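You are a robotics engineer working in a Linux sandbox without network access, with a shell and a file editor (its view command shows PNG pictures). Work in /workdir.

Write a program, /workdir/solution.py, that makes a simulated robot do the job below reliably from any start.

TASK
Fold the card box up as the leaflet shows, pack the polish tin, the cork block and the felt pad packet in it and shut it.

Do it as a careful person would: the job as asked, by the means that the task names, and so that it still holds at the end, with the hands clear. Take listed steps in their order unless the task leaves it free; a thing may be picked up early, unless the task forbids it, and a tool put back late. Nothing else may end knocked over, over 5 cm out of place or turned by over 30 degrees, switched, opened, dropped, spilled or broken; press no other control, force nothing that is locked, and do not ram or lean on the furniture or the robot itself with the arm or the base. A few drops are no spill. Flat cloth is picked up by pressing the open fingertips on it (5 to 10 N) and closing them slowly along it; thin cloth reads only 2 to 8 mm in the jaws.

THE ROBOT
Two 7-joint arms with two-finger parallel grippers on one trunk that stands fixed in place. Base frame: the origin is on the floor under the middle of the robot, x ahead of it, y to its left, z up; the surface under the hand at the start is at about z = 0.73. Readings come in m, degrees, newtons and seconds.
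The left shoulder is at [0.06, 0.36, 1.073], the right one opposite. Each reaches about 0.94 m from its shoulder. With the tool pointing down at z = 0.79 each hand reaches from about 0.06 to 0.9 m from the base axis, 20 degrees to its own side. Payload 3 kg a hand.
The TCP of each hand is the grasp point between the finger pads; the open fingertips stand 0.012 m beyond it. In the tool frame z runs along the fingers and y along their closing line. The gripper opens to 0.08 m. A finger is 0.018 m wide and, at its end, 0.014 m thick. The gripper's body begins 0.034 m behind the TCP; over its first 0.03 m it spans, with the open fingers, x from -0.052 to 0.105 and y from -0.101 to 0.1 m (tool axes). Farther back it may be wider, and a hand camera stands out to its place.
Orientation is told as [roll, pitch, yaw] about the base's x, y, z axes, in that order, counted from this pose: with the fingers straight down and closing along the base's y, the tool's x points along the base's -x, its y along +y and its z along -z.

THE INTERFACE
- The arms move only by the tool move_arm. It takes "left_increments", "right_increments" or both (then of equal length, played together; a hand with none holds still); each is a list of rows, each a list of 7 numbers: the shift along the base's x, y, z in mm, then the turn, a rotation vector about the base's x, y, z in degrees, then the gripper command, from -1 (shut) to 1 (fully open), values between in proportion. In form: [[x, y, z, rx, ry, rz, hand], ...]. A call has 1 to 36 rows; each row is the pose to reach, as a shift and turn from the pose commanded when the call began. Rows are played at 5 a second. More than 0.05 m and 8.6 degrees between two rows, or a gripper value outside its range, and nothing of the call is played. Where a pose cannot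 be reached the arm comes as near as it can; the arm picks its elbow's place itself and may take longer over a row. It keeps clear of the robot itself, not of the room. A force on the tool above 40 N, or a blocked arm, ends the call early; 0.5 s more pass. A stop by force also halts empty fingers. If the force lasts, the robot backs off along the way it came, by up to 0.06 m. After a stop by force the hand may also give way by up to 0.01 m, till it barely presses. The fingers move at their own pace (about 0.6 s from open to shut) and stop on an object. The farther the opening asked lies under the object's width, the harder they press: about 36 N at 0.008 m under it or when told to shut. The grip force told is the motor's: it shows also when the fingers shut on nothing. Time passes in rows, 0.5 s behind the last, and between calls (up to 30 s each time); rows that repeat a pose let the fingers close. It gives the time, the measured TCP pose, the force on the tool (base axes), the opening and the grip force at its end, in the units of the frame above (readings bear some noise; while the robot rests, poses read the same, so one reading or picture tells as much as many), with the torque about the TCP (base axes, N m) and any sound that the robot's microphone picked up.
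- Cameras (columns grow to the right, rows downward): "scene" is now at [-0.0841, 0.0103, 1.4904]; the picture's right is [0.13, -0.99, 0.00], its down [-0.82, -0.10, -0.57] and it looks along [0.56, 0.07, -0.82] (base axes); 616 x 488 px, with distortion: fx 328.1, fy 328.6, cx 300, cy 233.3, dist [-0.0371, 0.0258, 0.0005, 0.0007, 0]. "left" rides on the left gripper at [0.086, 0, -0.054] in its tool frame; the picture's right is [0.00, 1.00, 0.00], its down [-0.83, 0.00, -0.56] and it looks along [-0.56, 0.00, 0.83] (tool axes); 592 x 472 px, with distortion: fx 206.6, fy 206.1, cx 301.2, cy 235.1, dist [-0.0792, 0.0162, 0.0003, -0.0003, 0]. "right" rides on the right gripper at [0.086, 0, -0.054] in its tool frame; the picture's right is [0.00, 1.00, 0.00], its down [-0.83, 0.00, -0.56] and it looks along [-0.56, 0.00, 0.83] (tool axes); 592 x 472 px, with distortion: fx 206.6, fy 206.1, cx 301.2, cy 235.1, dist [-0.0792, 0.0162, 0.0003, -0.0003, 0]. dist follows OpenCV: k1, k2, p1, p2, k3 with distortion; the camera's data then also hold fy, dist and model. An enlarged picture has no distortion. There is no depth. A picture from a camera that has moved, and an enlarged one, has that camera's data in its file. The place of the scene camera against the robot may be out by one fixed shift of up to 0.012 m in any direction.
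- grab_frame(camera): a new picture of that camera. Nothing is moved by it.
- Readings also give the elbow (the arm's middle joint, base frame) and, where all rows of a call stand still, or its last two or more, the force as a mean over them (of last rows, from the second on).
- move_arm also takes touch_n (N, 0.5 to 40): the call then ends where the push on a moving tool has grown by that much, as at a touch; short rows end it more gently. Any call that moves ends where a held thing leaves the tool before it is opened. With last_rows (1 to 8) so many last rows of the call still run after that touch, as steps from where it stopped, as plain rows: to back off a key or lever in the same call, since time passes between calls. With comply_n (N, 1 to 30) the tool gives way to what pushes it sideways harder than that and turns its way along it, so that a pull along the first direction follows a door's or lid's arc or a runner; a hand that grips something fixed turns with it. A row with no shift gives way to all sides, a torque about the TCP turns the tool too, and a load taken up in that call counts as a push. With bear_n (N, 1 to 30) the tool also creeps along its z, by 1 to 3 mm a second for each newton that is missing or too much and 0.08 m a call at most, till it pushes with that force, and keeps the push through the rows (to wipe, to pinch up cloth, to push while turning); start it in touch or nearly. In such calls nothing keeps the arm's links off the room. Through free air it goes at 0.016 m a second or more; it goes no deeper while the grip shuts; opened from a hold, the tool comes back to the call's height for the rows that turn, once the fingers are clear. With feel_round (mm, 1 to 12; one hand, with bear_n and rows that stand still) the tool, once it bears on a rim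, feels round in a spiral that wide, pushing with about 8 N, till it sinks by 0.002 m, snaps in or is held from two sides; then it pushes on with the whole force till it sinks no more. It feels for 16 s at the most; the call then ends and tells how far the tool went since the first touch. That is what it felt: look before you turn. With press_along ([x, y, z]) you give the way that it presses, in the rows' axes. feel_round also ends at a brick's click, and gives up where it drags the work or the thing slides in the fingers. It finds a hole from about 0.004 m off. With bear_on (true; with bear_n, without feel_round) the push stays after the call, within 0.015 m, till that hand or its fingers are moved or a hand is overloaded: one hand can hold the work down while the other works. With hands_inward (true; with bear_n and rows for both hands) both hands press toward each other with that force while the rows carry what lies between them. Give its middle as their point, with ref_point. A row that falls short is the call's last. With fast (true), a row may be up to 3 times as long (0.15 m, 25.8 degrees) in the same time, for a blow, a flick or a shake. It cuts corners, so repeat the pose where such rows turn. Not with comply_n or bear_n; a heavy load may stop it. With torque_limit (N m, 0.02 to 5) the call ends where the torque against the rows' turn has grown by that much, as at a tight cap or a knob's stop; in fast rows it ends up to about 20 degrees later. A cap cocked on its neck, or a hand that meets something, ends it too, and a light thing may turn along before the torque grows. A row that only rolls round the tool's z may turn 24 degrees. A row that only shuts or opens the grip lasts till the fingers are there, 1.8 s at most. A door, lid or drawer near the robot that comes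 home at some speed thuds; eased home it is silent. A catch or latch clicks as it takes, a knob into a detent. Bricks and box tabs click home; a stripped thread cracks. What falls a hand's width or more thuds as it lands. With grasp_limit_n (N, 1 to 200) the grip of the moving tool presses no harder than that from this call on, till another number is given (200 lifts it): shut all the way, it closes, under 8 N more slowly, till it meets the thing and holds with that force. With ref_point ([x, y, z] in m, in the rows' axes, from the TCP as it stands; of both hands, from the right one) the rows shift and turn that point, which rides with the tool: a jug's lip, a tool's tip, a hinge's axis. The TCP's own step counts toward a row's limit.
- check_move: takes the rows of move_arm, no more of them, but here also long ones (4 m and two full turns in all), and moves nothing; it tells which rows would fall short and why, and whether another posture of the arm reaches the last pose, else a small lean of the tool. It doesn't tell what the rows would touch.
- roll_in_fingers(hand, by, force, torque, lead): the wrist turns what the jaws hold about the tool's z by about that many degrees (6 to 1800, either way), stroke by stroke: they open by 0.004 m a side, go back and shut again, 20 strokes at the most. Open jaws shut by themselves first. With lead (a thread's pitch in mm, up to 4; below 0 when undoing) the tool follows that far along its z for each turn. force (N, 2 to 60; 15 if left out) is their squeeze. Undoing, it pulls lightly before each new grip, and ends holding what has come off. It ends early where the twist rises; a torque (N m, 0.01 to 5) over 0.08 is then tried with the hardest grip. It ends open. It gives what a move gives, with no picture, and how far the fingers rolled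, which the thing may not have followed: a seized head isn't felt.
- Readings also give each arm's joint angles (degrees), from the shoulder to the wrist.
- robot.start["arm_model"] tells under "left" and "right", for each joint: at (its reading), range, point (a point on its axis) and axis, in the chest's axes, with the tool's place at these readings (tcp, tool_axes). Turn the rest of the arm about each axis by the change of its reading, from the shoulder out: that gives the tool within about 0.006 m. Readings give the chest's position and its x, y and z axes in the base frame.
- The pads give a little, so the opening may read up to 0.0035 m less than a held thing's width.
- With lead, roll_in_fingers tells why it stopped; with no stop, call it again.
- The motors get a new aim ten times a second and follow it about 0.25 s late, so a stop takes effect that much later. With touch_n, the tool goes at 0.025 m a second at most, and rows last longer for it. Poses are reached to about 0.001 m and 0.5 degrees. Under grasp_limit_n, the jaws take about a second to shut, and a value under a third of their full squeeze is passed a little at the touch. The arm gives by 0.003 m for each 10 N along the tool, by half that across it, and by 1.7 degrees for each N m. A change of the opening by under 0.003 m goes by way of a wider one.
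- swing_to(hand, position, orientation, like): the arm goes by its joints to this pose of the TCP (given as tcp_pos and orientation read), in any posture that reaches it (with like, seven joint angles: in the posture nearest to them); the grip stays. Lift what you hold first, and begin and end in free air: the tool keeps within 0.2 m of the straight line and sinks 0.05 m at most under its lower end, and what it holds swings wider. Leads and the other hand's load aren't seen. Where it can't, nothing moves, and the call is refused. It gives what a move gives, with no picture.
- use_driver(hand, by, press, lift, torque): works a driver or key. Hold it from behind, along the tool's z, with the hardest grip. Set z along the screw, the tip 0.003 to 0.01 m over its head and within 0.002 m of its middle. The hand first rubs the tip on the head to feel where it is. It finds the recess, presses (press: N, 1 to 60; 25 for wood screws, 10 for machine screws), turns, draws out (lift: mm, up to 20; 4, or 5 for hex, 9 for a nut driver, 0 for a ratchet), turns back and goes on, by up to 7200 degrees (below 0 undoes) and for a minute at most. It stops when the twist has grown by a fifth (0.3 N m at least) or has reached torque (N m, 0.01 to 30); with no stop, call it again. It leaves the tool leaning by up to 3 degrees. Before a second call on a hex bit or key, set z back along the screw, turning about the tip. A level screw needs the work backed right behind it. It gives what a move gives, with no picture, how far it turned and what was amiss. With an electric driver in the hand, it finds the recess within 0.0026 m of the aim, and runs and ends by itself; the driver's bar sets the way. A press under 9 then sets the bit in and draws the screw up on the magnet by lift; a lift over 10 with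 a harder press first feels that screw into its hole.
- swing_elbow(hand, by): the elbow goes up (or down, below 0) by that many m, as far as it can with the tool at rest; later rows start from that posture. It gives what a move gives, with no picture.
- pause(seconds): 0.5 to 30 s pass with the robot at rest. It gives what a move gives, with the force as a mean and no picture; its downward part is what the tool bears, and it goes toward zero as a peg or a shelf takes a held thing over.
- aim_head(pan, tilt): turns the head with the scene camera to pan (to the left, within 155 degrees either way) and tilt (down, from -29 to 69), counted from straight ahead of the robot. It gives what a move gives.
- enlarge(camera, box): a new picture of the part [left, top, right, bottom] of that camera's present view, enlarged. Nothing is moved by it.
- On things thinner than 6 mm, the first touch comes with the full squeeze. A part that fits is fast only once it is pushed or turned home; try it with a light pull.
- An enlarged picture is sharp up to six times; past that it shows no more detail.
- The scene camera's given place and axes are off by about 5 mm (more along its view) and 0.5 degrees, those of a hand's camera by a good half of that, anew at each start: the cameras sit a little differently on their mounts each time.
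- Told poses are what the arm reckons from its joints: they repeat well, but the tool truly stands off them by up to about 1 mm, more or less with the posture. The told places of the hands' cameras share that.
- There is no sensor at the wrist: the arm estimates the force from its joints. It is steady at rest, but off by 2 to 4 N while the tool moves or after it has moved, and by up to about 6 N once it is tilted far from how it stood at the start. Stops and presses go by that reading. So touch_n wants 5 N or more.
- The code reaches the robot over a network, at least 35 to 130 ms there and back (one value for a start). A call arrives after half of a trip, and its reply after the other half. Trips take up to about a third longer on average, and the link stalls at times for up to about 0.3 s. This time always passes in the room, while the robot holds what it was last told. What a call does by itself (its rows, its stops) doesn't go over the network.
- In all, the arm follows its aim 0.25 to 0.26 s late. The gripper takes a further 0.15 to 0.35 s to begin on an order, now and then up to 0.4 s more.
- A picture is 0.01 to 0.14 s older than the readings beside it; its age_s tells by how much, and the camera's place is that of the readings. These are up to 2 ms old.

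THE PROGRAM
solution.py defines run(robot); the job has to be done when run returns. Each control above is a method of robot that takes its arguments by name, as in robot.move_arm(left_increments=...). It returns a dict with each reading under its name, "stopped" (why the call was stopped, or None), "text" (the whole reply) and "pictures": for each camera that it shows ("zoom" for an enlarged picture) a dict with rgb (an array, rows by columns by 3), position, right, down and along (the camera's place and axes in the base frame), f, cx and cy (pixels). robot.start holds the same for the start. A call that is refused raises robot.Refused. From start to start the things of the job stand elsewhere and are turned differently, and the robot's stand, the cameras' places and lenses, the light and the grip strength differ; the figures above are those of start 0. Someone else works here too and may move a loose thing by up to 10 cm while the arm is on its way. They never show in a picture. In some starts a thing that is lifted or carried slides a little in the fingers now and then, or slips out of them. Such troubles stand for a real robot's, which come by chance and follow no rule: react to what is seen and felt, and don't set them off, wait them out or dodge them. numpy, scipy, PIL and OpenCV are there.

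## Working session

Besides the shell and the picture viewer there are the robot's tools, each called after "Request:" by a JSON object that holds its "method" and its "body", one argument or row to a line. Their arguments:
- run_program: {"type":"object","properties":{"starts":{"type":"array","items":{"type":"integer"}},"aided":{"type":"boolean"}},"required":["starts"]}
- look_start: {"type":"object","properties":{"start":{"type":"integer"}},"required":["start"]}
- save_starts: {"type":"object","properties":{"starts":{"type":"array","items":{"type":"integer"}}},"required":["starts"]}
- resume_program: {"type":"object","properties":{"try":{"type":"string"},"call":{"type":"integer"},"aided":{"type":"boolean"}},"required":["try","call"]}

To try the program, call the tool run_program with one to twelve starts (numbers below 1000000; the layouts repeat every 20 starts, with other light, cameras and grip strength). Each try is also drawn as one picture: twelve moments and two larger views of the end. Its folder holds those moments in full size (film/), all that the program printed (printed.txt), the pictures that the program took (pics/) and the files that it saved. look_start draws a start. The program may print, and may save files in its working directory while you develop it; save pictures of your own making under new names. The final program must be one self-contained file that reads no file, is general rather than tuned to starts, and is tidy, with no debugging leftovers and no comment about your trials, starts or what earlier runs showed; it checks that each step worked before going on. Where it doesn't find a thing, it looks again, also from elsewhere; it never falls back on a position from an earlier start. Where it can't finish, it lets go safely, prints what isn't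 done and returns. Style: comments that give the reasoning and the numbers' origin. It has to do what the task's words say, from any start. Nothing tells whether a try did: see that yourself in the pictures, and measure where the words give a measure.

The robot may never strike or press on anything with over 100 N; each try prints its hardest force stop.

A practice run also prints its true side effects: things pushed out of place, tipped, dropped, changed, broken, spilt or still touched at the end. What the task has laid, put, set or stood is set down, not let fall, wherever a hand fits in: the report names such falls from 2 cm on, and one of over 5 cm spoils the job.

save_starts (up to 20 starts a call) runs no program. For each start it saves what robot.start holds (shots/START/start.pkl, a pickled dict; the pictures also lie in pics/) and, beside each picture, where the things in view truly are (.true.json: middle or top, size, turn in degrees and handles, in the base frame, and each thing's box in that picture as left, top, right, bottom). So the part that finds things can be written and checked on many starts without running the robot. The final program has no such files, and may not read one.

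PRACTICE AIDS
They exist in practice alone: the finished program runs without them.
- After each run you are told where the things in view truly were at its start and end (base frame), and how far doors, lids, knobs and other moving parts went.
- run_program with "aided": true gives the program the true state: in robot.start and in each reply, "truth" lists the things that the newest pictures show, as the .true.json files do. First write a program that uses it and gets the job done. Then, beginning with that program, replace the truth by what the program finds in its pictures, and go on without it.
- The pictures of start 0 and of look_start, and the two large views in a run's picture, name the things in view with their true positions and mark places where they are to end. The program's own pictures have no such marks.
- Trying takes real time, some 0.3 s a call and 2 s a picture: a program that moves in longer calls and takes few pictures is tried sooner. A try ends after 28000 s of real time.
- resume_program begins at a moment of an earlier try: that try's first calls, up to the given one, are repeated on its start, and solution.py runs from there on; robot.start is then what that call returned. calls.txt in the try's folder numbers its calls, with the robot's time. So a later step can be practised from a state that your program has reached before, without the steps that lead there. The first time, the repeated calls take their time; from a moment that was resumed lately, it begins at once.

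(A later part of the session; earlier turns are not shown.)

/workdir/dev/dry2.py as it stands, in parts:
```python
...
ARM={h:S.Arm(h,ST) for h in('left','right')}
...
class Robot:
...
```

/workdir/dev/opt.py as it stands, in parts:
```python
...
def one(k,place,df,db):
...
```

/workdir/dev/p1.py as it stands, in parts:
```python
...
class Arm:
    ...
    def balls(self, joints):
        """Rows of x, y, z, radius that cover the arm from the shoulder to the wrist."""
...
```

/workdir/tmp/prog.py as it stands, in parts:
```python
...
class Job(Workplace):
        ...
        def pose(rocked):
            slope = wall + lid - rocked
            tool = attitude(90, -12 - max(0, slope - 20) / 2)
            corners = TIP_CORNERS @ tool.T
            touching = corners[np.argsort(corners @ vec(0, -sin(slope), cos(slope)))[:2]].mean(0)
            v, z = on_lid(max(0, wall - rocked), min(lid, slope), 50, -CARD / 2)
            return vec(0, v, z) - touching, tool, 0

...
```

Request:
{"method": "run_program", "body": {
  "starts": [2,1,0,14],
  "aided": true
}}

```text
start 2: the program ran to its end; ended at 83 s after 66 calls; force stops 1, the hardest at 40 N; side effects: none; picture: runs/033_start2/film.png
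truly, at the start (base frame, m): card box middle [0.624, 0.066, 0.731], turned 12.0 degrees; polish tin middle [0.788, -0.149, 0.74], turned -154.0 degrees; card box inside top [0.624, 0.068, 0.733], turned 12.0 degrees; cork block middle [0.675, -0.195, 0.739], turned 176.0 degrees; felt pad packet middle [0.622, 0.607, 0.74], turned 67.0 degrees; card box lid middle [0.579, 0.288, 0.731], turned to 0.0 degrees (shut 90.0, open 0.0); card box lid flap middle [0.558, 0.391, 0.731], turned to 0.0 degrees (shut 90.0, open 0.0); card box left lid wing middle [0.48, 0.27, 0.731], turned to 0.0 degrees (shut 90.0, open 0.0); card box right lid wing middle [0.677, 0.311, 0.731], turned to 0.0 degrees (shut 90.0, open 0.0); card box back wall middle [0.601, 0.179, 0.731], turned to -0.0 degrees (shut 90.0, open 0.0); card box left back ear middle [0.493, 0.157, 0.731], turned to 0.0 degrees (shut 90.0, open 0.0); card box right back ear middle [0.709, 0.201, 0.731], turned to 0.0 degrees (shut 90.0, open 0.0); card box inner wall middle [0.659, -0.101, 0.731], turned to 0.0 degrees (shut 90.0, open 0.0); card box left front ear middle [0.54, -0.071, 0.731], turned to -0.0 degrees (shut 90.0, open 0.0); card box wall top middle [0.653, -0.074, 0.731], turned to -0.0 degrees (shut 90.0, open 0.0); card box front wall middle [0.648, -0.047, 0.731], turned to -0.0 degrees (shut 90.0, open 0.0)
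truly, at the end (base frame, m): card box middle [0.564, -0.079, 0.731], turned 4.0 degrees; polish tin middle [0.788, -0.149, 0.74], turned -154.0 degrees; card box inside top [0.564, -0.077, 0.733], turned 4.0 degrees; cork block middle [0.759, -0.261, 0.739], turned -179.0 degrees; felt pad packet middle [0.622, 0.607, 0.74], turned 67.0 degrees; card box back wall middle [0.556, 0.037, 0.731], turned to -0.0 degrees (shut 90.0, open 0.0); card box front wall middle [0.573, -0.194, 0.732], turned to 0.0 degrees (shut 90.0, open 0.0); card box left back ear middle [0.445, 0.028, 0.732], turned to 0.2 degrees (shut 90.0, open 0.0); card box wall top middle [0.575, -0.222, 0.732], turned to 0.0 degrees (shut 90.0, open 0.0); card box left side middle [0.454, -0.087, 0.732], turned to 0.2 degrees (shut 90.0, open 0.0); card box left front ear middle [0.462, -0.204, 0.732], turned to 0.0 degrees (shut 90.0, open 0.0); card box lid middle [0.547, 0.147, 0.731], turned to 0.0 degrees (shut 90.0, open 0.0); card box inner wall middle [0.577, -0.249, 0.732], turned to 0.0 degrees (shut 90.0, open 0.0); card box right back ear middle [0.666, 0.044, 0.732], turned to 0.3 degrees (shut 90.0, open 0.0); card box left lid wing middle [0.447, 0.143, 0.732], turned to 0.2 degrees (shut 90.0, open 0.0); card box right side middle [0.674, -0.071, 0.732], turned to 0.4 degrees (shut 90.0, open 0.0)
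truly, parts that move: card box lid turns from 90 (shut) to 0 (open) degrees: 0 at the start, 0 to 0 on the way, 0 at the end; card box lid flap turns from 90 (shut) to 0 (open) degrees: 0 at the start, 0 to 0 on the way, 0 at the end; card box left lid wing turns from 90 (shut) to 0 (open) degrees: 0 at the start, 0 to 0.2 on the way, 0.2 at the end; card box right lid wing turns from 90 (shut) to 0 (open) degrees: 0 at the start, 0 to 0 on the way, 0 at the end; card box back wall turns from 90 (shut) to 0 (open) degrees: -0 at the start, -0 to -0 on the way, -0 at the end; card box left back ear turns from 90 (shut) to 0 (open) degrees: 0 at the start, 0 to 0.2 on the way, 0.2 at the end; card box right back ear turns from 90 (shut) to 0 (open) degrees: 0 at the start, 0 to 0.3 on the way, 0.3 at the end; card box inner wall turns from 90 (shut) to 0 (open) degrees: 0 at the start, 0 to 0 on the way, 0 at the end
Placing the blank: stopped in row 24 (left hand): the force on the tool passed its limit at 40 N (the readings are from after the stop); the commanded pose is now the measured one
Placing the blank: swing_to was refused: it found no way there; nothing moved
Placing the blank: swing_to was refused: it found no way there; nothing moved
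Placing the blank: swing_to was refused: it found no way there; nothing moved
Placing the blank: swing_to was refused: it found no way there; nothing moved
Placing the blank: swing_to was refused: it found no way there; nothing moved
Placing the blank: swing_to was refused: it found no way there; nothing moved
Placing the blank: swing_to was refused: it found no way there; nothing moved
Stopped: making room the blank could not be brought into place

start 1: the program ran to its end; ended at 242 s after 167 calls; force stops 1, the hardest at 40 N; side effects: none; picture: runs/033_start1/film.png
truly, at the start (base frame, m): card box middle [0.619, 0.207, 0.731], turned 172.0 degrees; polish tin middle [0.764, -0.22, 0.74], turned 79.0 degrees; card box inside top [0.619, 0.205, 0.733], turned 172.0 degrees; cork block middle [0.659, -0.213, 0.739], turned 84.0 degrees; felt pad packet middle [0.587, 0.492, 0.74], turned 114.0 degrees; card box right front ear middle [0.527, 0.339, 0.731], turned to -0.0 degrees (shut 90.0, open 0.0); card box lid flap middle [0.571, -0.122, 0.731], turned to 0.0 degrees (shut 90.0, open 0.0); card box right side middle [0.51, 0.223, 0.731], turned to 0.0 degrees (shut 90.0, open 0.0); card box left lid wing middle [0.685, -0.035, 0.731], turned to 0.0 degrees (shut 90.0, open 0.0); card box front wall middle [0.636, 0.322, 0.731], turned to -0.0 degrees (shut 90.0, open 0.0); card box wall top middle [0.64, 0.349, 0.731], turned to -0.0 degrees (shut 90.0, open 0.0); card box lid middle [0.586, -0.017, 0.731], turned to 0.0 degrees (shut 90.0, open 0.0); card box inner wall middle [0.644, 0.375, 0.731], turned to 0.0 degrees (shut 90.0, open 0.0); card box right back ear middle [0.493, 0.109, 0.731], turned to 0.0 degrees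 (shut 90.0, open 0.0); card box right lid wing middle [0.486, -0.005, 0.731], turned to 0.0 degrees (shut 90.0, open 0.0); card box back wall middle [0.602, 0.093, 0.731], turned to -0.0 degrees (shut 90.0, open 0.0)
truly, at the end (base frame, m): card box middle [0.527, 0.111, 0.731], turned -175.0 degrees; polish tin middle [0.764, -0.22, 0.74], turned 79.0 degrees; card box inside top [0.527, 0.109, 0.733], turned -175.0 degrees; cork block middle [0.656, -0.37, 0.739], turned 91.0 degrees; felt pad packet middle [0.587, 0.492, 0.74], turned 114.0 degrees; card box wall top middle [0.516, 0.253, 0.732], turned to -0.0 degrees (shut 90.0, open 0.0); card box lid middle [0.545, -0.115, 0.731], turned to 0.0 degrees (shut 90.0, open 0.0); card box front wall middle [0.518, 0.226, 0.732], turned to 0.2 degrees (shut 90.0, open 0.0); card box left front ear middle [0.612, 0.235, 0.755], turned to -11.7 degrees (shut 90.0, open 0.0); card box inner wall middle [0.513, 0.28, 0.732], turned to -0.0 degrees (shut 90.0, open 0.0); card box lid flap middle [0.554, -0.221, 0.732], turned to 0.0 degrees (shut 90.0, open 0.0); card box right lid wing middle [0.445, -0.126, 0.732], turned to 0.2 degrees (shut 90.0, open 0.0); card box left lid wing middle [0.646, -0.11, 0.732], turned to 0.3 degrees (shut 90.0, open 0.0); card box right front ear middle [0.408, 0.219, 0.732], turned to -0.1 degrees (shut 90.0, open 0.0); card box left back ear middle [0.63, 0.004, 0.755], turned to -11.8 degrees (shut 90.0, open 0.0); card box back wall middle [0.536, -0.005, 0.731], turned to -0.0 degrees (shut 90.0, open 0.0)
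truly, parts that move: card box right front ear turns from 90 (shut) to 0 (open) degrees: -0 at the start, -0.1 to -0 on the way, -0.1 at the end; card box lid flap turns from 90 (shut) to 0 (open) degrees: 0 at the start, 0 to 0 on the way, 0 at the end; card box right side turns from 90 (shut) to 0 (open) degrees: 0 at the start, 0 to 0.1 on the way, 0.1 at the end; card box left lid wing turns from 90 (shut) to 0 (open) degrees: 0 at the start, 0 to 0.3 on the way, 0.3 at the end; card box front wall turns from 90 (shut) to 0 (open) degrees: -0 at the start, -0 to 0.2 on the way, 0.2 at the end; card box wall top turns from 90 (shut) to 0 (open) degrees: -0 at the start, -0 to -0 on the way, -0 at the end; card box lid turns from 90 (shut) to 0 (open) degrees: 0 at the start, -0.2 to 0 on the way, 0 at the end; card box inner wall turns from 90 (shut) to 0 (open) degrees: 0 at the start, 0 to 0 on the way, -0 at the end
Folding the near side: stopped in row 3 (right hand): the arm was blocked (forearm on the other arm); the commanded pose is now the measured one
Folding the near side: stopped in row 3 (right hand): the arm was blocked (forearm on the other arm); the commanded pose is now the measured one
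Folding the near side: stopped in row 3 (right hand): the force on the tool passed its limit at 40 N (the readings are from after the stop) (forearm on the other arm); the commanded pose is now the measured one
Stopped: the near side Folding the near side did not work

start 0: the program ran to its end; ended at 286 s after 185 calls; force stops 0; side effects: none; picture: runs/033_start0/film.png
truly, at the start (base frame, m): card box middle [0.466, -0.038, 0.731], turned -1.0 degrees; polish tin middle [0.607, -0.302, 0.74], turned 137.0 degrees; card box inside top [0.466, -0.036, 0.733], turned -1.0 degrees; cork block middle [0.368, -0.333, 0.739], turned 13.0 degrees; felt pad packet middle [0.453, 0.5, 0.74], turned 62.0 degrees; card box right lid wing middle [0.57, 0.19, 0.731], turned to 0.0 degrees (shut 90.0, open 0.0); card box right back ear middle [0.578, 0.076, 0.731], turned to 0.0 degrees (shut 90.0, open 0.0); leaflet middle [0.818, 0.144, 0.863], turned -107.0 degrees; card box lid middle [0.469, 0.188, 0.731], turned to 0.0 degrees (shut 90.0, open 0.0); card box back wall middle [0.468, 0.078, 0.731], turned to -0.0 degrees (shut 90.0, open 0.0); card box lid flap middle [0.471, 0.294, 0.731], turned to 0.0 degrees (shut 90.0, open 0.0); card box right front ear middle [0.575, -0.157, 0.731], turned to -0.0 degrees (shut 90.0, open 0.0); card box right side middle [0.577, -0.04, 0.731], turned to 0.0 degrees (shut 90.0, open 0.0); card box inner wall middle [0.464, -0.208, 0.731], turned to 0.0 degrees (shut 90.0, open 0.0); card box wall top middle [0.464, -0.181, 0.731], turned to -0.0 degrees (shut 90.0, open 0.0); card box left lid wing middle [0.368, 0.193, 0.731], turned to 0.0 degrees (shut 90.0, open 0.0)
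truly, at the end (base frame, m): card box middle [0.392, -0.06, 0.731], turned -20.0 degrees; polish tin middle [0.607, -0.302, 0.74], turned 137.0 degrees; card box inside top [0.393, -0.058, 0.733], turned -20.0 degrees; cork block middle [0.376, -0.409, 0.739], turned 0.0 degrees; felt pad packet middle [0.453, 0.5, 0.74], turned 62.0 degrees; card box inner wall middle [0.339, -0.208, 0.769], turned to 1.1 degrees (shut 90.0, open 0.0); card box wall top middle [0.345, -0.192, 0.748], turned to 32.9 degrees (shut 90.0, open 0.0); card box left front ear middle [0.298, -0.135, 0.758], turned to 61.3 degrees (shut 90.0, open 0.0); card box right front ear middle [0.418, -0.166, 0.759], turned to 83.7 degrees (shut 90.0, open 0.0); card box front wall middle [0.354, -0.168, 0.738], turned to 16.7 degrees (shut 90.0, open 0.0); card box lid middle [0.468, 0.153, 0.731], turned to -0.0 degrees (shut 90.0, open 0.0); card box lid flap middle [0.504, 0.253, 0.732], turned to 0.0 degrees (shut 90.0, open 0.0); card box right lid wing middle [0.564, 0.122, 0.732], turned to 0.2 degrees (shut 90.0, open 0.0); card box left lid wing middle [0.375, 0.19, 0.732], turned to 0.2 degrees (shut 90.0, open 0.0); card box right side middle [0.476, -0.09, 0.756], turned to 83.4 degrees (shut 90.0, open 0.0); card box right back ear middle [0.52, 0.016, 0.755], turned to -11.6 degrees (shut 90.0, open 0.0)
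truly, parts that move: card box right lid wing turns from 90 (shut) to 0 (open) degrees: 0 at the start, 0 to 0.2 on the way, 0.2 at the end; card box right back ear turns from 90 (shut) to 0 (open) degrees: 0 at the start, -28.2 to 0.8 on the way, -11.6 at the end; card box lid turns from 90 (shut) to 0 (open) degrees: 0 at the start, -0.3 to 0 on the way, -0 at the end; card box back wall turns from 90 (shut) to 0 (open) degrees: -0 at the start, -0 to 1.7 on the way, 0 at the end; card box lid flap turns from 90 (shut) to 0 (open) degrees: 0 at the start, 0 to 0 on the way, 0 at the end; card box right front ear turns from 90 (shut) to 0 (open) degrees: -0 at the start, -28.3 to 146.1 on the way, 83.7 at the end; card box right side turns from 90 (shut) to 0 (open) degrees: 0 at the start, 0 to 146.9 on the way, 83.4 at the end; card box inner wall turns from 90 (shut) to 0 (open) degrees: 0 at the start, -1.1 to 13.3 on the way, 1.1 at the end
Folding the front ears: a pose was out of reach
The left hand is not free: a pose was out of reach
Rolling in the inner wall: the right hand cannot reach [ 287. -277.  860.]
Rolling in the inner wall: the right hand cannot reach [ 286. -277.  860.]
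Rolling in the inner wall: the right hand cannot reach [ 286. -277.  860.]
Stopped: the front wall Rolling in the inner wall did not work

start 14: the program ran to its end; ended at 594 s after 386 calls; force stops 5, the hardest at 54 N; side effects: none; picture: runs/033_start14/film.png
truly, at the start (base frame, m): card box middle [0.585, -0.096, 0.731], turned 18.0 degrees; polish tin middle [0.547, -0.355, 0.74], turned 42.0 degrees; card box inside top [0.585, -0.095, 0.733], turned 18.0 degrees; cork block middle [0.601, -0.5, 0.739], turned 160.0 degrees; felt pad packet middle [0.622, 0.309, 0.74], turned 10.0 degrees; card box inner wall middle [0.638, -0.258, 0.731], turned to 0.0 degrees (shut 90.0, open 0.0); card box left front ear middle [0.516, -0.242, 0.731], turned to -0.0 degrees (shut 90.0, open 0.0); card box wall top middle [0.629, -0.233, 0.731], turned to -0.0 degrees (shut 90.0, open 0.0); card box front wall middle [0.621, -0.207, 0.731], turned to -0.0 degrees (shut 90.0, open 0.0); card box back wall middle [0.55, 0.014, 0.731], turned to -0.0 degrees (shut 90.0, open 0.0); card box right back ear middle [0.655, 0.047, 0.731], turned to 0.0 degrees (shut 90.0, open 0.0); card box lid middle [0.516, 0.119, 0.731], turned to -0.0 degrees (shut 90.0, open 0.0); card box right lid wing middle [0.611, 0.153, 0.731], turned to 0.0 degrees (shut 90.0, open 0.0); card box left back ear middle [0.445, -0.021, 0.731], turned to 0.0 degrees (shut 90.0, open 0.0); card box right side middle [0.691, -0.062, 0.731], turned to 0.0 degrees (shut 90.0, open 0.0); card box left lid wing middle [0.419, 0.091, 0.731], turned to 0.0 degrees (shut 90.0, open 0.0)
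truly, at the end (base frame, m): card box middle [0.545, -0.061, 0.732], turned -9.0 degrees; polish tin middle [0.668, -0.4, 0.74], turned 42.0 degrees; card box inside top [0.545, -0.059, 0.733], turned -9.0 degrees; cork block middle [0.601, -0.5, 0.739], turned 160.0 degrees; felt pad packet middle [0.639, 0.399, 0.74], turned 0.0 degrees; card box right front ear middle [0.587, -0.159, 0.755], turned to 85.1 degrees (shut 90.0, open 0.0); card box inner wall middle [0.519, -0.224, 0.746], turned to 36.3 degrees (shut 90.0, open 0.0); card box left front ear middle [0.441, -0.163, 0.756], turned to 3.5 degrees (shut 90.0, open 0.0); card box front wall middle [0.527, -0.175, 0.732], turned to -0.0 degrees (shut 90.0, open 0.0); card box wall top middle [0.522, -0.202, 0.732], turned to 0.1 degrees (shut 90.0, open 0.0); card box lid middle [0.58, 0.163, 0.732], turned to -0.0 degrees (shut 90.0, open 0.0); card box lid flap middle [0.597, 0.267, 0.732], turned to 0.0 degrees (shut 90.0, open 0.0); card box right lid wing middle [0.68, 0.15, 0.732], turned to 0.1 degrees (shut 90.0, open 0.0); card box left lid wing middle [0.481, 0.182, 0.732], turned to 0.4 degrees (shut 90.0, open 0.0); card box right side middle [0.63, -0.074, 0.756], turned to 90.8 degrees (shut 90.0, open 0.0); card box left side middle [0.457, -0.047, 0.756], turned to 85.3 degrees (shut 90.0, open 0.0)
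truly, parts that move: card box inner wall turns from 90 (shut) to 0 (open) degrees: 0 at the start, 0 to 70.8 on the way, 36.3 at the end; card box left front ear turns from 90 (shut) to 0 (open) degrees: -0 at the start, -78.9 to 21.9 on the way, 3.5 at the end; card box wall top turns from 90 (shut) to 0 (open) degrees: -0 at the start, -0.1 to 13.7 on the way, 0.1 at the end; card box front wall turns from 90 (shut) to 0 (open) degrees: -0 at the start, -5.8 to 0.3 on the way, -0 at the end; card box back wall turns from 90 (shut) to 0 (open) degrees: -0 at the start, -0 to 11.1 on the way, 0 at the end; card box right back ear turns from 90 (shut) to 0 (open) degrees: 0 at the start, -71.5 to 2.1 on the way, -37.3 at the end; card box lid turns from 90 (shut) to 0 (open) degrees: -0 at the start, -0.4 to 0.1 on the way, -0 at the end; card box right lid wing turns from 90 (shut) to 0 (open) degrees: 0 at the start, 0 to 0.1 on the way, 0.1 at the end
Folding the near side: stopped in row 3 (right hand): the arm was blocked; the commanded pose is now the measured one
The left hand is not free: stopped in row 1 (left hand): the arm was blocked (forearm on the other arm); the commanded pose is now the measured one
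Folding the near side: stopped in row 3 (left hand): the force on the tool passed its limit at 54 N (the readings are from after the stop); the commanded pose is now the measured one
The left hand is not free: stopped in row 1 (right hand): the arm was blocked (forearm on the other arm); the commanded pose is now the measured one
Folding the front ears: stopped in row 25 (right hand): the force on the tool passed its limit at 40 N (the readings are from after the stop); the commanded pose is now the measured one
Raising the front wall: stopped in row 3 (left hand): the force on the tool passed its limit at 40 N (the readings are from after the stop); the commanded pose is now the measured one
Rolling in the inner wall: there is nothing under the holding hand
Rolling in the inner wall: stopped in row 15 (left hand): the force on the tool passed its limit at 40 N (the readings are from after the stop); the commanded pose is now the measured one
The left hand is not free: stopped in row 1 (left hand): the arm was blocked (forearm on the other arm); the commanded pose is now the measured one
The right hand is not free: a pose was out of reach
Rolling in the inner wall: there is nothing under the holding hand
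Stopped: the front wall Rolling in the inner wall did not work
```

```bash
cd /workdir; grep -v ' grab ' runs/033_start2/log.txt | cut -c1-210 | sed -n 1,70p; grep -v ' grab ' runs/033_start1/log.txt | cut -c1-210 | sed -n '/== 2/,$p' | head -75
```

```text
== 0 finding everything cpu 0  table [0.0, 0.0] mounts 
1 2s swin swing/overviews/survey L(400,230,380.4) F 0,-2,-1|0,-1,0  box=624,66,y12,t0 poli=788,-149,740,y-154,t0 cork=675,-195,739,y176,t0 felt=622,607,740,y67,t0
2 4s swin swing/overviews/survey R(399,-230,380.2) F 0,0,1|2,-2,2  
5 5s swin swing/overviews/survey L(570,260,360.0) F 1,0,0|1,-3,2  
6 7s swin swing/overviews/survey R(570,-260,359.5) F 0,-2,0|1,-3,-1  
== 1 making room cpu 1  table [0.0, 0.0] mounts 
9 10s swin swing/rest/take/move_thing/park/make_room L(380,330,320.3) F 1,-2,0|0,-3,-1  
10 12s swin swing/take/move_thing/park/make_room R(677,-195,179.6) F -1,-1,0|0,-1,0  
11 13s move take/move_thing/park R(677,-195,100.5) F 0,-2,0|0,-1,0  
13 15s move take/move_thing/park R(676,-194,42.6) F 0,-1,-1|2,-1,0  
14 16s move take/move_thing/park R(676,-194,19.1) F 0,-2,-1|1,-1,0  
15 18s move grip/take/move_thing R(676,-194,19.2) F 0,-2,-1|2,-1,0  cork=675,-194,740,y175,t0
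16 20s move put/move_thing/park R(760,-260,33.7) F 0,-1,0|0,0,0  cork=759,-260,754,y-179,t0
17 21s move put/move_thing/park R(760,-260,33.8) F 0,-1,0|0,0,-1  
18 23s move put/move_thing/park R(760,-260,19.2) F 0,-1,-1|0,1,0  STOP stopped in row 5 (right hand): the force on the tool changed by as much as was asked; the commanded pose now lies on the row's line, as far
19 25s move grip/put/move_thing R(760,-260,19.2) F 0,-1,-1|-1,0,-1  cork=759,-261,739,y-179,t0
20 26s move rise/put/move_thing R(760,-261,129.4) F 0,-1,0|0,0,-1  
22 29s swin swing/lookout/refind_blank/make_room R(634,10,200.6) F 0,-2,-1|0,0,0  
23 31s swin swing/lookout/refind_blank/make_room L(589,235,199.5) F 0,-1,0|0,1,-1  
26 34s move drag/make_room L(600,194,74.2) R(634,30,73.1) F -1,0,0|-1,-2,0  
27 35s move drag/make_room L(599,194,28.9) R(634,30,26.8) F -1,-1,0|0,-2,2  
28 37s move feel_level/drag R(635,30,16.8) F -1,-1,1|0,-2,3  STOP stopped in row 8 (right hand): the force on the tool changed by as much as was asked; the commanded pose now lies on the row's line, as far alon
29 40s move feel_level/drag L(599,194,16.2) F -1,-1,1|0,-2,2  STOP stopped in row 9 (left hand): the force on the tool changed by as much as was asked; the commanded pose now lies on the row's line, as far alon
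30 45s move drag/make_room L(535,32,16.2) R(537,-135,16.6) F 1,-2,0|0,-3,1  STOP stopped in row 24 (left hand): the force on the tool passed its limit at 40 N (the readings are from after the stop); the command
31 47s move grip/retreat/make_room L(536,32,16.1) F 1,-1,0|1,-1,0  box=564,-79,y4,t0
32 48s move retreat/make_room L(536,32,27.5) F 0,-2,-1|1,-2,0  
33 50s move rise/retreat/make_room L(536,33,148.9) F 0,-2,-1|1,-2,1  
34 51s move retreat/make_room R(537,-134,29.3) F -1,-1,0|2,0,1  
35 52s move rise/retreat/make_room R(537,-135,149.9) F -1,-1,0|2,0,-1  
36 54s move grip/retreat/make_room L(536,33,149.8) F -1,-1,0|2,0,0  
37 55s move retreat/make_room L(536,33,161.5) F -1,-1,-1|2,0,0  
38 56s move retreat/make_room R(538,-134,161.4) F -1,0,0|-1,0,-1  
39 58s move grip/retreat/make_room L(536,33,161.5) F -1,-1,0|-1,0,-1  
40 59s move retreat/make_room L(536,33,173.9) F 0,-2,-1|-2,0,-1  
41 60s move retreat/make_room R(538,-134,173.9) F 0,-1,-1|2,-2,0  
42 62s move grip/retreat/make_room L(536,33,173.7) F -1,-2,0|2,-1,0  
43 63s move retreat/make_room L(536,33,186.3) F 0,-1,0|2,-2,-1  
44 64s move retreat/make_room R(538,-134,185.0) F -1,-1,-1|-1,-2,-2  
45 66s move grip/retreat/make_room L(536,33,186.0) F -1,-2,0|-1,-2,-2  
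46 68s move retreat/make_room L(536,32,197.8) F -1,-1,-1|-1,-2,-2  
47 68s move retreat/make_room R(538,-135,197.8) F -1,-1,-1|-1,-2,0  
48 70s move grip/retreat/make_room L(536,32,197.6) F -1,-1,0|-2,-2,-1  
49 71s move retreat/make_room L(536,32,209.9) F 0,-1,-1|-2,-1,0  
50 72s move retreat/make_room R(537,-134,209.2) F -1,-1,-1|0,-1,-1  
51 74s move grip/retreat/make_room L(536,32,209.8) F 0,-1,-1|0,0,-1  
52 75s move retreat/make_room L(536,32,221.8) F 0,-1,-1|-1,0,-1  
53 76s move retreat/make_room R(537,-134,221.8) F 0,-1,0|0,-1,0  
54 78s move grip/retreat/make_room L(536,32,221.7) F 0,-1,0|0,-1,1  
55 79s move retreat/make_room L(536,33,233.8) F 0,-1,-1|1,-1,0  
56 80s move retreat/make_room R(538,-134,233.7) F 0,-1,-1|0,-1,-1  
57 81s move grip/retreat L(536,33,233.6) F 0,-1,-1|1,-1,-1  
58 82s move retreat L(536,33,245.2) F 0,-1,-1|1,-1,0  
59 83s move retreat R(538,-134,245.3) F -1,-2,0|2,-2,0  
== 2 the far side cpu 6  table [np.float64(0.2), np.float64(0.2)] mounts [array([ 1.7, -2.1,  1.8, -0. , -0. , -0.3]), array([ 3.2,  0. , -0.1, -0. ,  0.2, -0.2])]
83 100s swin swing/act/step/side L(538,226,135.3) F -2,0,0|1,1,-2  
84 102s swin swing/hold_base/act/step/side R(516,51,145.5) F -1,-1,0|1,0,-2  
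85 103s move hold/hold_base/act R(517,50,25.2) F -1,-1,0|3,0,0  
86 105s move hold/hold_base/act R(516,50,16.5) F -1,-2,0|-2,-4,17  
87 106s move bear/hold R(516,49,15.8) F -1,-2,0|-2,-2,22  
88 107s move bear/hold R(516,49,15.6) F -1,-2,0|-4,-2,26  
89 108s move bear/hold R(516,49,15.6) F -1,-2,0|-1,1,25  
90 110s move act/step L(691,138,74.8) F -1,0,-1|-1,2,25  
91 111s move lift/act L(692,117,19.9) F -1,-2,1|-1,1,25  
92 112s move feel_level/lift L(691,117,15.1) F 0,-1,0|2,-2,5  STOP stopped in row 4 (left hand): the force on the tool changed by as much as was asked; the commanded pose now lies on the row's line, as far alon
93 114s move lift/act L(687,118,15.1) F 0,-2,-1|1,-1,4  
94 115s move lift/act L(680,120,16.0) F 4,0,-2|0,-1,4  box=532,112,y178,t0 Ls=1
95 116s move lift/act L(678,121,16.0) F 6,2,-2|-2,-1,6  box=530,112,y179,t0
96 117s move lift/act L(676,122,16.5) F 8,2,-2|-3,-2,6  box=529,112,y179,t0
97 118s move lift/act L(676,122,16.9) F 8,3,-2|-4,-2,7  Ls=2
98 118s move lift/act L(676,122,16.9) F 9,3,-1|-5,-3,7  
99 121s move lift/act L(666,123,40.6) F 9,5,-3|-6,-3,9  box=526,112,y-180,t2 Ls=26 bw=2 Lbe=1
100 122s move lift/act L(685,118,15.6) F 0,-1,-2|-1,0,6  box=528,113,y-180,t0 Ls=8 bw=0
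101 125s move lift/act L(657,120,47.0) F 4,1,-4|-3,1,6  box=526,113,y-179,t1 Ls=49 bw=1
102 126s move act/step L(684,118,55.0) F 0,0,0|-1,1,5  box=527,113,y-179,t0 bw=0 Ls=20
103 131s move push_over/act L(597,167,36.7) F 0,-1,7|-2,-1,6  box=521,113,y-176,t0 Ls=134 Lbe=0
104 132s move push_over/act L(597,167,32.5) F 0,-2,15|-2,-1,5  Ls=138 Lfe=-6 Lbe=-6
105 133s move push_over/act L(595,168,29.3) F -4,1,26|-1,-1,4  Ls=143 Lfe=-17 Lbe=-17
106 138s paus wait/push_over/act/step/side L(595,167,27.6) R(516,50,17.8) F -3,0,23|-1,-1,5  box=522,113,y-176,t0 Ls=147 Lfe=-28 Lbe=-28
107 141s move push_over/act L(605,168,100.2) F -1,-1,0|1,0,6  box=522,113,y-175,t0 Ls=85 Lfe=-12 Lbe=-12
108 142s move act/step L(538,226,134.5) F 0,0,-1|1,1,5  
109 143s move let_go/act R(518,49,30.3) F 0,0,0|1,2,0  
110 145s move rise/let_go/act R(517,50,142.7) F 0,1,0|3,0,-1  
111 148s swin swing/lookout/inspect/step/side R(524,-128,200.6) F 0,0,0|0,2,-1  
112 150s swin swing/lookout/inspect/step/side L(539,241,200.2) F -2,-1,-1|1,2,0  
   LOOK 521.7,112.3,y4.9 n308 fs=86
== 3 the near side cpu 7  table [np.float64(0.3), np.float64(0.2)] mounts 
115 152s swin swing/act/step/side L(512,227,135.0) F 1,0,0|0,0,-1  
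116 155s swin swing/hold_base/act/step/side R(542,52,146.2) F 0,-1,1|2,-1,-2  
117 156s move hold/hold_base/act R(541,52,25.3) F 0,-1,0|2,0,0  
118 158s move hold/hold_base/act R(542,53,16.5) F -1,-1,0|-4,-3,18  box=523,114,y-175,t0
119 159s move bear/hold R(542,53,16.0) F 0,-1,0|0,-1,22  
120 160s move bear/hold R(542,53,15.8) F 0,-1,0|3,2,23  
121 161s move bear/hold R(542,53,15.7) F 0,-1,0|2,0,27  
122 164s move act/step L(364,131,75.9) F 0,-1,0|2,0,27  
123 167s move lift/act L(365,110,24.3) F 0,-1,0|2,-3,7  STOP stopped in row 3 (right hand): the arm was blocked (forearm on the other arm); the commanded pose is now the measured one box=524,112,y-175,t0
124 168s move retreat/step L(365,110,35.8) F -2,-1,0|3,-3,5  box=524,113,y-175,t0
125 170s move rise/retreat/step L(366,110,150.7) F -1,-1,1|4,-2,5  box=524,114,y-175,t0
126 170s move retreat/step R(542,53,26.6) F -1,-1,1|1,1,-2  box=523,114,y-175,t0
127 172s move rise/retreat/step R(543,52,150.9) F -1,0,1|2,0,-2  
128 175s swin swing/lookout/inspect/step/side R(542,-126,200.3) F -1,0,1|1,1,0  
129 180s swin swing/lookout/inspect/step/side L(511,242,200.4) F -1,-1,0|0,2,-2  
   LOOK 523.2,112.6,y5.0 n301 fs=86
132 183s swin swing/act/step/side L(513,227,135.1) F 0,0,-2|2,2,-1  
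133 186s swin swing/hold_base/act/step/side R(544,52,146.0) F 0,0,-2|1,1,-2  
134 187s move hold/hold_base/act R(543,52,24.1) F 0,0,-2|2,1,0  
135 189s move hold/hold_base/act R(544,53,16.8) F 0,0,-2|-3,-1,16  box=524,114,y-175,t0
136 190s move bear/hold R(544,53,16.3) F 0,0,-2|2,0,20  
137 191s move bear/hold R(544,53,15.7) F 1,0,-2|2,0,25  
138 192s move bear/hold R(544,53,15.8) F 1,0,-2|6,2,24  
139 194s move act/step L(364,130,75.5) F -2,0,0|6,3,24  
140 197s move lift/act L(366,110,24.4) F -1,0,-1|3,-4,4  STOP stopped in row 3 (right hand): the arm was blocked (forearm on the other arm); the commanded pose is now the measured one box=526,112,y-175,t0
141 198s move retreat/step L(366,110,36.7) F -2,0,-3|3,-3,4  box=526,113,y-175,t0
142 200s move rise/retreat/step L(366,110,149.9) F -1,0,0|3,-1,4  
143 201s move retreat/step R(544,53,27.5) F -1,0,-1|2,1,-1  box=525,114,y-175,t0
144 202s move rise/retreat/step R(545,52,150.0) F -1,0,-1|2,1,-2  
145 205s swin swing/lookout/inspect/step/side R(544,-127,199.7) F -1,0,0|2,2,-1  
146 210s swin swing/lookout/inspect/step/side L(512,242,200.5) F 1,-2,2|2,1,0  
   LOOK 525.2,112.7,y5.1 n296 fs=86
149 212s swin swing/act/step/side L(515,227,135.2) F -2,-2,0|0,0,-2  
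150 215s swin swing/hold_base/act/step/side R(546,53,145.6) F -2,-3,0|2,0,-1  
151 217s move hold/hold_base/act R(546,52,24.4) F -2,-3,-1|2,1,0  
152 218s move hold/hold_base/act R(546,52,17.0) F -2,-2,0|-2,-2,14  
153 219s move bear/hold R(546,52,16.1) F -2,-3,-1|0,-1,22  
154 220s move bear/hold R(546,52,15.9) F -2,-2,0|4,2,24  
155 221s move bear/hold R(546,52,15.9) F -2,-2,0|6,2,25  
156 223s move act/step L(366,131,75.7) F -1,0,1|6,3,26  
157 227s move lift/act L(367,111,21.7) F 0,-1,-1|2,2,11  STOP stopped in row 3 (right hand): the force on the tool passed its limit at 40 N (the readings are from after the stop) (forearm on the other arm); the
158 228s move retreat/step L(367,111,34.2) F -1,0,-1|3,-1,5  box=528,111,y-175,t0
```

```bash
cd /workdir; ls runs/033_start1/film; grep -h "feel_level" runs/033_*/log.txt | cut -c1-90; sed -n '/== 3/,/== 4/p' runs/033_start14/log.txt | grep -v ' grab '| cut -c1-200 | head -24; cat dev/mont.py
```

```text
00_0s.png
01_18s.png
02_36s.png
03_56s.png
04_73s.png
05_91s.png
06_105s.png
07_125s.png
08_150s.png
09_179s.png
10_212s.png
11_242s.png
28 37s move feel_level/drag R(469,-78,16.8) F 0,1,0|-1,0,0  STOP stopped in row 8 (right h
29 39s move feel_level/drag L(470,90,16.5) F 1,0,1|-1,0,-1  STOP stopped in row 8 (left ha
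44 58s move feel_level/drag R(417,-142,16.6) F 0,2,0|-1,1,0  STOP stopped in row 8 (right 
45 60s move feel_level/drag L(417,24,16.4) F 1,1,1|-1,1,-1  STOP stopped in row 7 (left ha
75 94s move feel_level/lift R(563,-120,14.9) F 0,0,7|-3,1,2  STOP stopped in row 4 (right 
105 150s move feel_level/lift R(239,-98,10.9) F 4,1,25|-2,1,-1  
149 239s move feel_level/lift R(365,-296,12.3) F -1,2,9|-2,-1,1  STOP stopped in row 4 (ri
28 36s move feel_level/drag L(625,244,16.8) F 0,0,2|2,1,0  STOP stopped in row 8 (left han
29 38s move feel_level/drag R(603,79,16.8) F 0,-1,1|2,0,1  STOP stopped in row 8 (right ha
44 58s move feel_level/drag L(558,163,17.0) F -1,1,-1|2,1,0  STOP stopped in row 8 (left h
45 60s move feel_level/drag R(543,-3,16.7) F -2,1,-1|1,1,0  STOP stopped in row 7 (right h
60 76s move feel_level/drag L(540,151,16.9) F -3,-2,0|3,0,0  STOP stopped in row 8 (left h
61 78s move feel_level/drag R(532,-15,16.8) F -2,-1,0|1,1,2  STOP stopped in row 8 (right 
92 112s move feel_level/lift L(691,117,15.1) F 0,-1,0|2,-2,5  STOP stopped in row 4 (left 
42 55s move feel_level/drag R(596,-130,16.6) F -1,0,-1|-3,0,-1  STOP stopped in row 8 (rig
43 58s move feel_level/drag L(544,29,16.6) F 0,0,-1|-1,1,-1  STOP stopped in row 8 (left h
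58 74s move feel_level/drag R(561,-146,16.7) F 0,0,-2|-2,2,0  STOP stopped in row 8 (right
59 76s move feel_level/drag L(531,18,16.7) F 0,1,1|-2,2,1  STOP stopped in row 8 (left han
74 91s move feel_level/drag R(549,-148,16.6) F -1,1,0|-2,2,1  STOP stopped in row 8 (right
75 94s move feel_level/drag L(530,18,16.3) F 0,0,2|-2,1,0  STOP stopped in row 9 (left han
90 108s move feel_level/drag R(542,-148,16.8) F -1,0,1|-2,1,0  STOP stopped in row 8 (righ
91 110s move feel_level/drag L(530,18,16.6) F -1,0,0|-2,2,-1  STOP stopped in row 7 (left 
106 125s move feel_level/drag R(538,-148,16.7) F -1,1,-1|-2,2,2  STOP stopped in row 8 (ri
107 127s move feel_level/drag L(530,18,16.6) F -1,2,1|-1,2,1  STOP stopped in row 7 (left 
137 161s move feel_level/lift R(693,-120,14.7) F 0,1,4|-2,1,0  STOP stopped in row 4 (righ
221 311s move feel_level/lift R(375,-105,11.1) F 1,1,26|-4,0,0  
267 398s move feel_level/lift R(563,-296,12.3) F 0,2,5|-3,1,2  STOP stopped in row 4 (righ
288 430s move feel_level/lift R(561,-292,12.8) F -2,2,5|-4,3,0  STOP stopped in row 4 (rig
28 37s move feel_level/drag R(635,30,16.8) F -1,-1,1|0,-2,3  STOP stopped in row 8 (right 
29 40s move feel_level/drag L(599,194,16.2) F -1,-1,1|0,-2,2  STOP stopped in row 9 (left 
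== 3 the near side cpu 10  table [np.float64(-0.1), np.float64(-0.0)] mounts 
177 236s swin swing/act/step/side R(518,-228,134.7) F 0,1,-1|-3,2,0  
178 239s swin swing/hold_base/act/step/side L(545,-54,145.5) F 0,1,-1|-3,2,0  
179 240s move hold/hold_base/act L(546,-53,24.7) F 0,0,0|-4,2,-1  
180 242s move hold/hold_base/act L(547,-54,16.4) F -5,5,17|-2,2,-1  
181 243s move bear/hold L(547,-54,15.9) F 0,1,21|-2,2,-1  
182 244s move bear/hold L(547,-54,15.5) F 1,2,25|-1,1,-1  
183 245s move bear/hold L(547,-53,15.5) F 5,-3,25|-1,2,-1  
184 247s move act/step R(367,-135,75.3) F 4,-3,25|0,0,-1  
185 250s move lift/act R(369,-115,24.3) F -2,4,8|-2,3,-1  STOP stopped in row 3 (right hand): the arm was blocked; the commanded pose is now the measured one box=527,-113,y-4,t0
186 251s move retreat/step L(548,-51,18.0) F 0,2,2|-2,2,0  STOP stopped in row 1 (left hand): the arm was blocked (forearm on the other arm); the commanded pose is now the measured one box=528,-113,y-
187 252s move retreat/step R(370,-115,36.0) F 0,1,2|-1,2,-3  box=528,-114,y-4,t0
188 253s move rise/retreat/step R(369,-115,149.9) F 0,1,0|-2,2,-1  
189 254s move rise/lookout/inspect L(548,-51,129.4) F -1,0,0|-2,2,0  
190 258s swin swing/lookout/inspect/step/side L(544,126,199.8) F 1,0,1|-2,2,-1  
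191 262s swin swing/lookout/inspect/step/side R(517,-244,199.8) F 0,0,-1|-3,1,0  
   LOOK 527.7,-112.9,y-4.1 n283 fs=91 ns=-1
194 264s swin swing/act/step/side R(520,-228,134.6) F 0,0,-1|-4,2,-2  
195 267s swin swing/hold_base/act/step/side L(547,-52,145.5) F 0,1,-1|-2,2,0  
196 269s move hold/hold_base/act L(547,-52,24.3) F 1,0,1|-4,2,0  
197 270s move hold/hold_base/act L(548,-53,16.6) F -5,4,16|-4,1,0  
198 271s move bear/hold L(548,-53,15.9) F 0,2,21|-4,2,-1  
199 272s move bear/hold L(548,-53,15.5) F 0,1,25|-4,2,0  
200 273s move bear/hold L(548,-53,15.6) F 4,-2,25|-4,2,-1  
import sys,cv2,glob,numpy as np,os
# usage: mont.py rundir|last cols scale names...
d=sys.argv[1]
if d=='last': d=sorted(glob.glob('/workdir/runs/*'))[-1]
elif not os.path.isdir(d): d=glob.glob('/workdir/runs/'+d+'_*')[0]
cols=int(sys.argv[2]); sc=float(sys.argv[3]); fs=[]
for n in sys.argv[4:]: fs+=sorted(glob.glob(d+'/'+n+'.png'))
ims=[]
for f in fs:
    im=cv2.resize(cv2.imread(f),(int(616*sc),int(488*sc)),interpolation=cv2.INTER_AREA)
    cv2.putText(im,os.path.basename(f)[:-4],(4,14),0,0.5,(0,255,255),1); ims.append(im)
while len(ims)%cols: ims.append(ims[0]*0)
cv2.imwrite('/workdir/tmp/m.png',np.vstack([np.hstack(ims[i:i+cols]) for i in range(0,len(ims),cols)]))
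```

View /workdir/runs/033_start1/film.png

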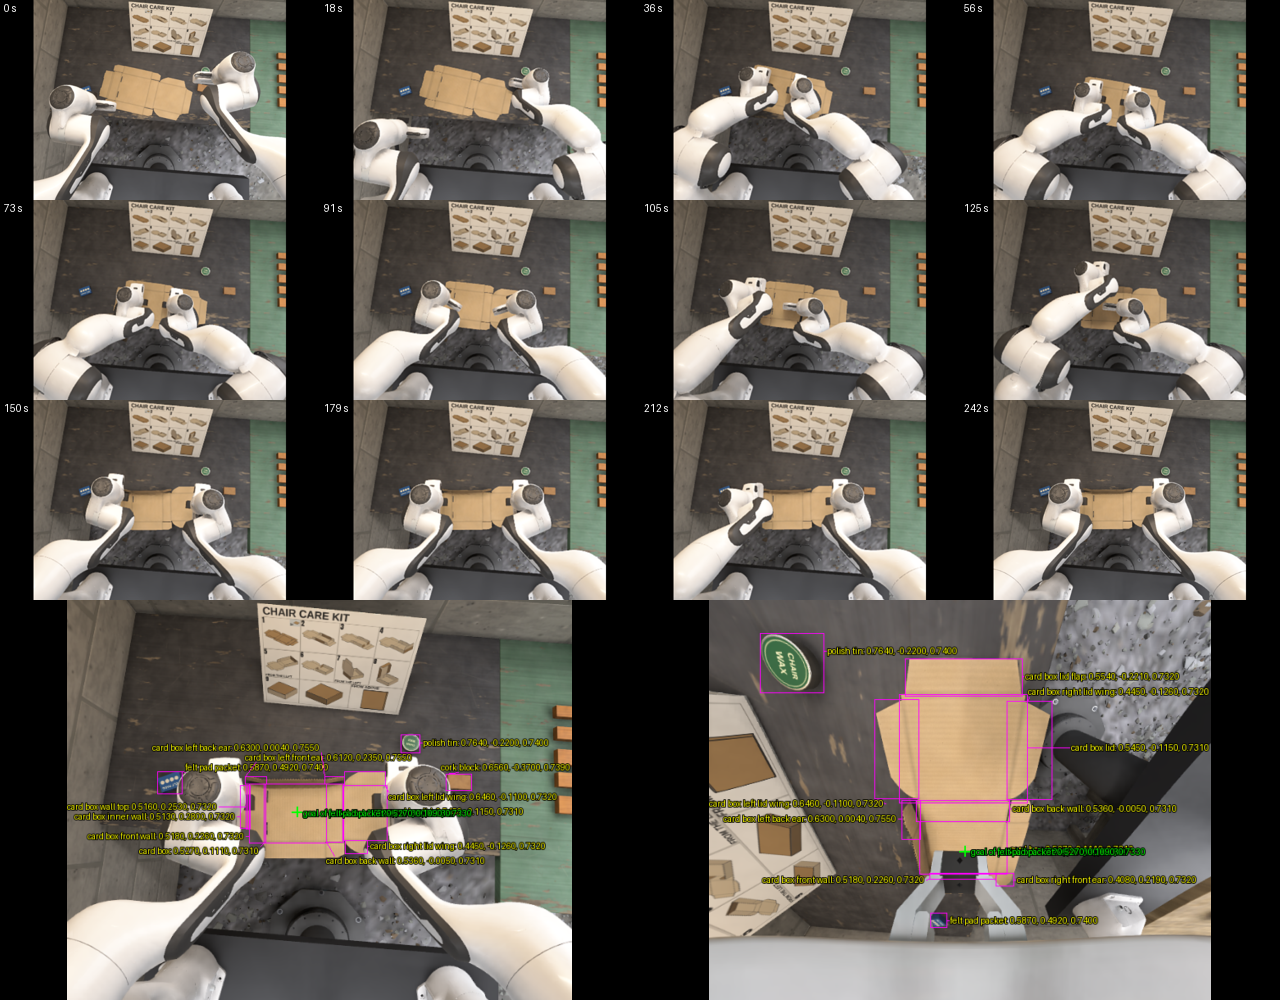

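```bash
cd /workdir; cat > tmp/g.py <<'E'
import sys; sys.path.insert(0,'/workdir/dev')
from opt import *
note=Robot.note
def n2(s,err,swing=0):
    note(s,err,swing); a,b=[balls(ARM[h],s.q[h]) for h in ARM]
    d=np.linalg.norm(a[:,None,:3]-b[None,:,:3],axis=2)-a[:,None,3]-b[None,:,3]; d[-9:,-9:]=999
    i,j=np.unravel_index(d.argmin(),d.shape)
    if s.tag.startswith('3:side') and d.min()<45 and len(seen)<7: seen.append(1); print(s.tag,round(d.min()),i,j,a[i],b[j],s.pose['left'][0],s.pose['right'][0],s.q['left'],s.q['right'])
Robot.note=n2
for p in [(524,112,5,-1),(527,-113,-4,1)]: seen=[]; print(one(3,p,0,0))
E
python3 tmp/g.py; grep -n "P\b" dev/kin.py | head; python3 dev/mont.py 033_start1 1 1.6 film/07*  2>&1 | tail -1
```

```text
3:side 30 25 29 [339.1 107.7 972.3  52. ] [432.3  14.7 945.9  52. ] [366.5 110.5 748.8] [544.3  51.6 738.3] [  26.9   25.    15.4  143.5  111.4    9.6 -155.3] [ 18.7  47.   19.9 110.4  -0.4  17.1  27. ]
3:side 29 25 29 [340.1 107.5 970.4  52. ] [432.3  14.7 945.9  52. ] [366.5 110.5 746.8] [544.3  51.6 738.3] [  27.1   25.3   15.1  143.3  111.9    9.7 -156. ] [ 18.7  47.   19.9 110.4  -0.4  17.1  27. ]
3:side 26 25 29 [343.  107.  964.7  52. ] [432.3  14.7 945.9  52. ] [366.5 110.5 740.8] [544.3  51.6 738.3] [  27.7   26.5   14.4  142.5  113.6    9.9 -157.9] [ 18.7  47.   19.9 110.4  -0.4  17.1  27. ]
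3:side 27 25 29 [341.7 107.2 967.3  52. ] [432.3  14.7 945.9  52. ] [366.5 110.5 743.5] [544.3  51.6 738.3] [  27.4   26.    14.7  142.9  112.8    9.8 -157.1] [ 18.7  47.   19.9 110.4  -0.4  17.1  27. ]
3:side 27 25 29 [343.4 108.  968.8  52. ] [432.3  14.7 945.9  52. ] [370.5 110.9 745.3] [544.3  51.6 738.3] [  26.8   25.8   15.1  142.8  111.1    9.7 -155.6] [ 18.7  47.   19.9 110.4  -0.4  17.1  27. ]
3:side 26 25 29 [345.4 108.4 968.7  52. ] [432.3  14.7 945.9  52. ] [373.5 111.1 745.3] [544.3  51.6 738.3] [  26.4   25.9   15.1  142.6  110.1    9.6 -154.9] [ 18.7  47.   19.9 110.4  -0.4  17.1  27. ]
3:side 24 25 29 [349.2 109.4 968.4  52. ] [432.3  14.7 945.9  52. ] [379.5 111.7 745.3] [544.3  51.6 738.3] [  25.8   26.2   15.2  142.2  108.1    9.6 -153.5] [ 18.7  47.   19.9 110.4  -0.4  17.1  27. ]
[  23.7 -478.7   20.5   -0.    99.    99. ]
[  46.8 -478.1   20.3   -0.    99.    99. ]
7:        m=st['arm_model'][h]; s.at=np.array(m['at']); s.P=np.array(m['point'])*1000+[0,0,1073]; s.A=np.array(m['axis']); s.tcp=np.array(m['tcp'])*1000+[0,0,1073]; s.R=np.array(m['tool_axes']).T; s.rng=np.array(m['range'])
11:            p=R@s.P[i]+t; a=R@s.A[i]; Q=rv(a*(q[i]-s.at[i])); Ps.append(p); As.append(a)
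17:            t,Q,P,A=s.fk(q); e=np.r_[(p-t)/1000,Rot.from_matrix(R@Q.T).as_rotvec()]
18:            J=np.vstack([np.cross(A,t-P).T/1000,A.T]); Ji=J.T@np.linalg.inv(J@J.T+1e-5*np.eye(6))
23:        t,Q,P,A=s.fk(q); return q,np.linalg.norm(t-p),P
33:            q,e,P=a.step(q,*tray(f,an),bias=bias,k=k)
34:            if an in(0,45,65,90): print(an,q.round(),round(e),'elbow',P[3].round(),'wrist',P[4].round())
IndexError: list index out of range
```

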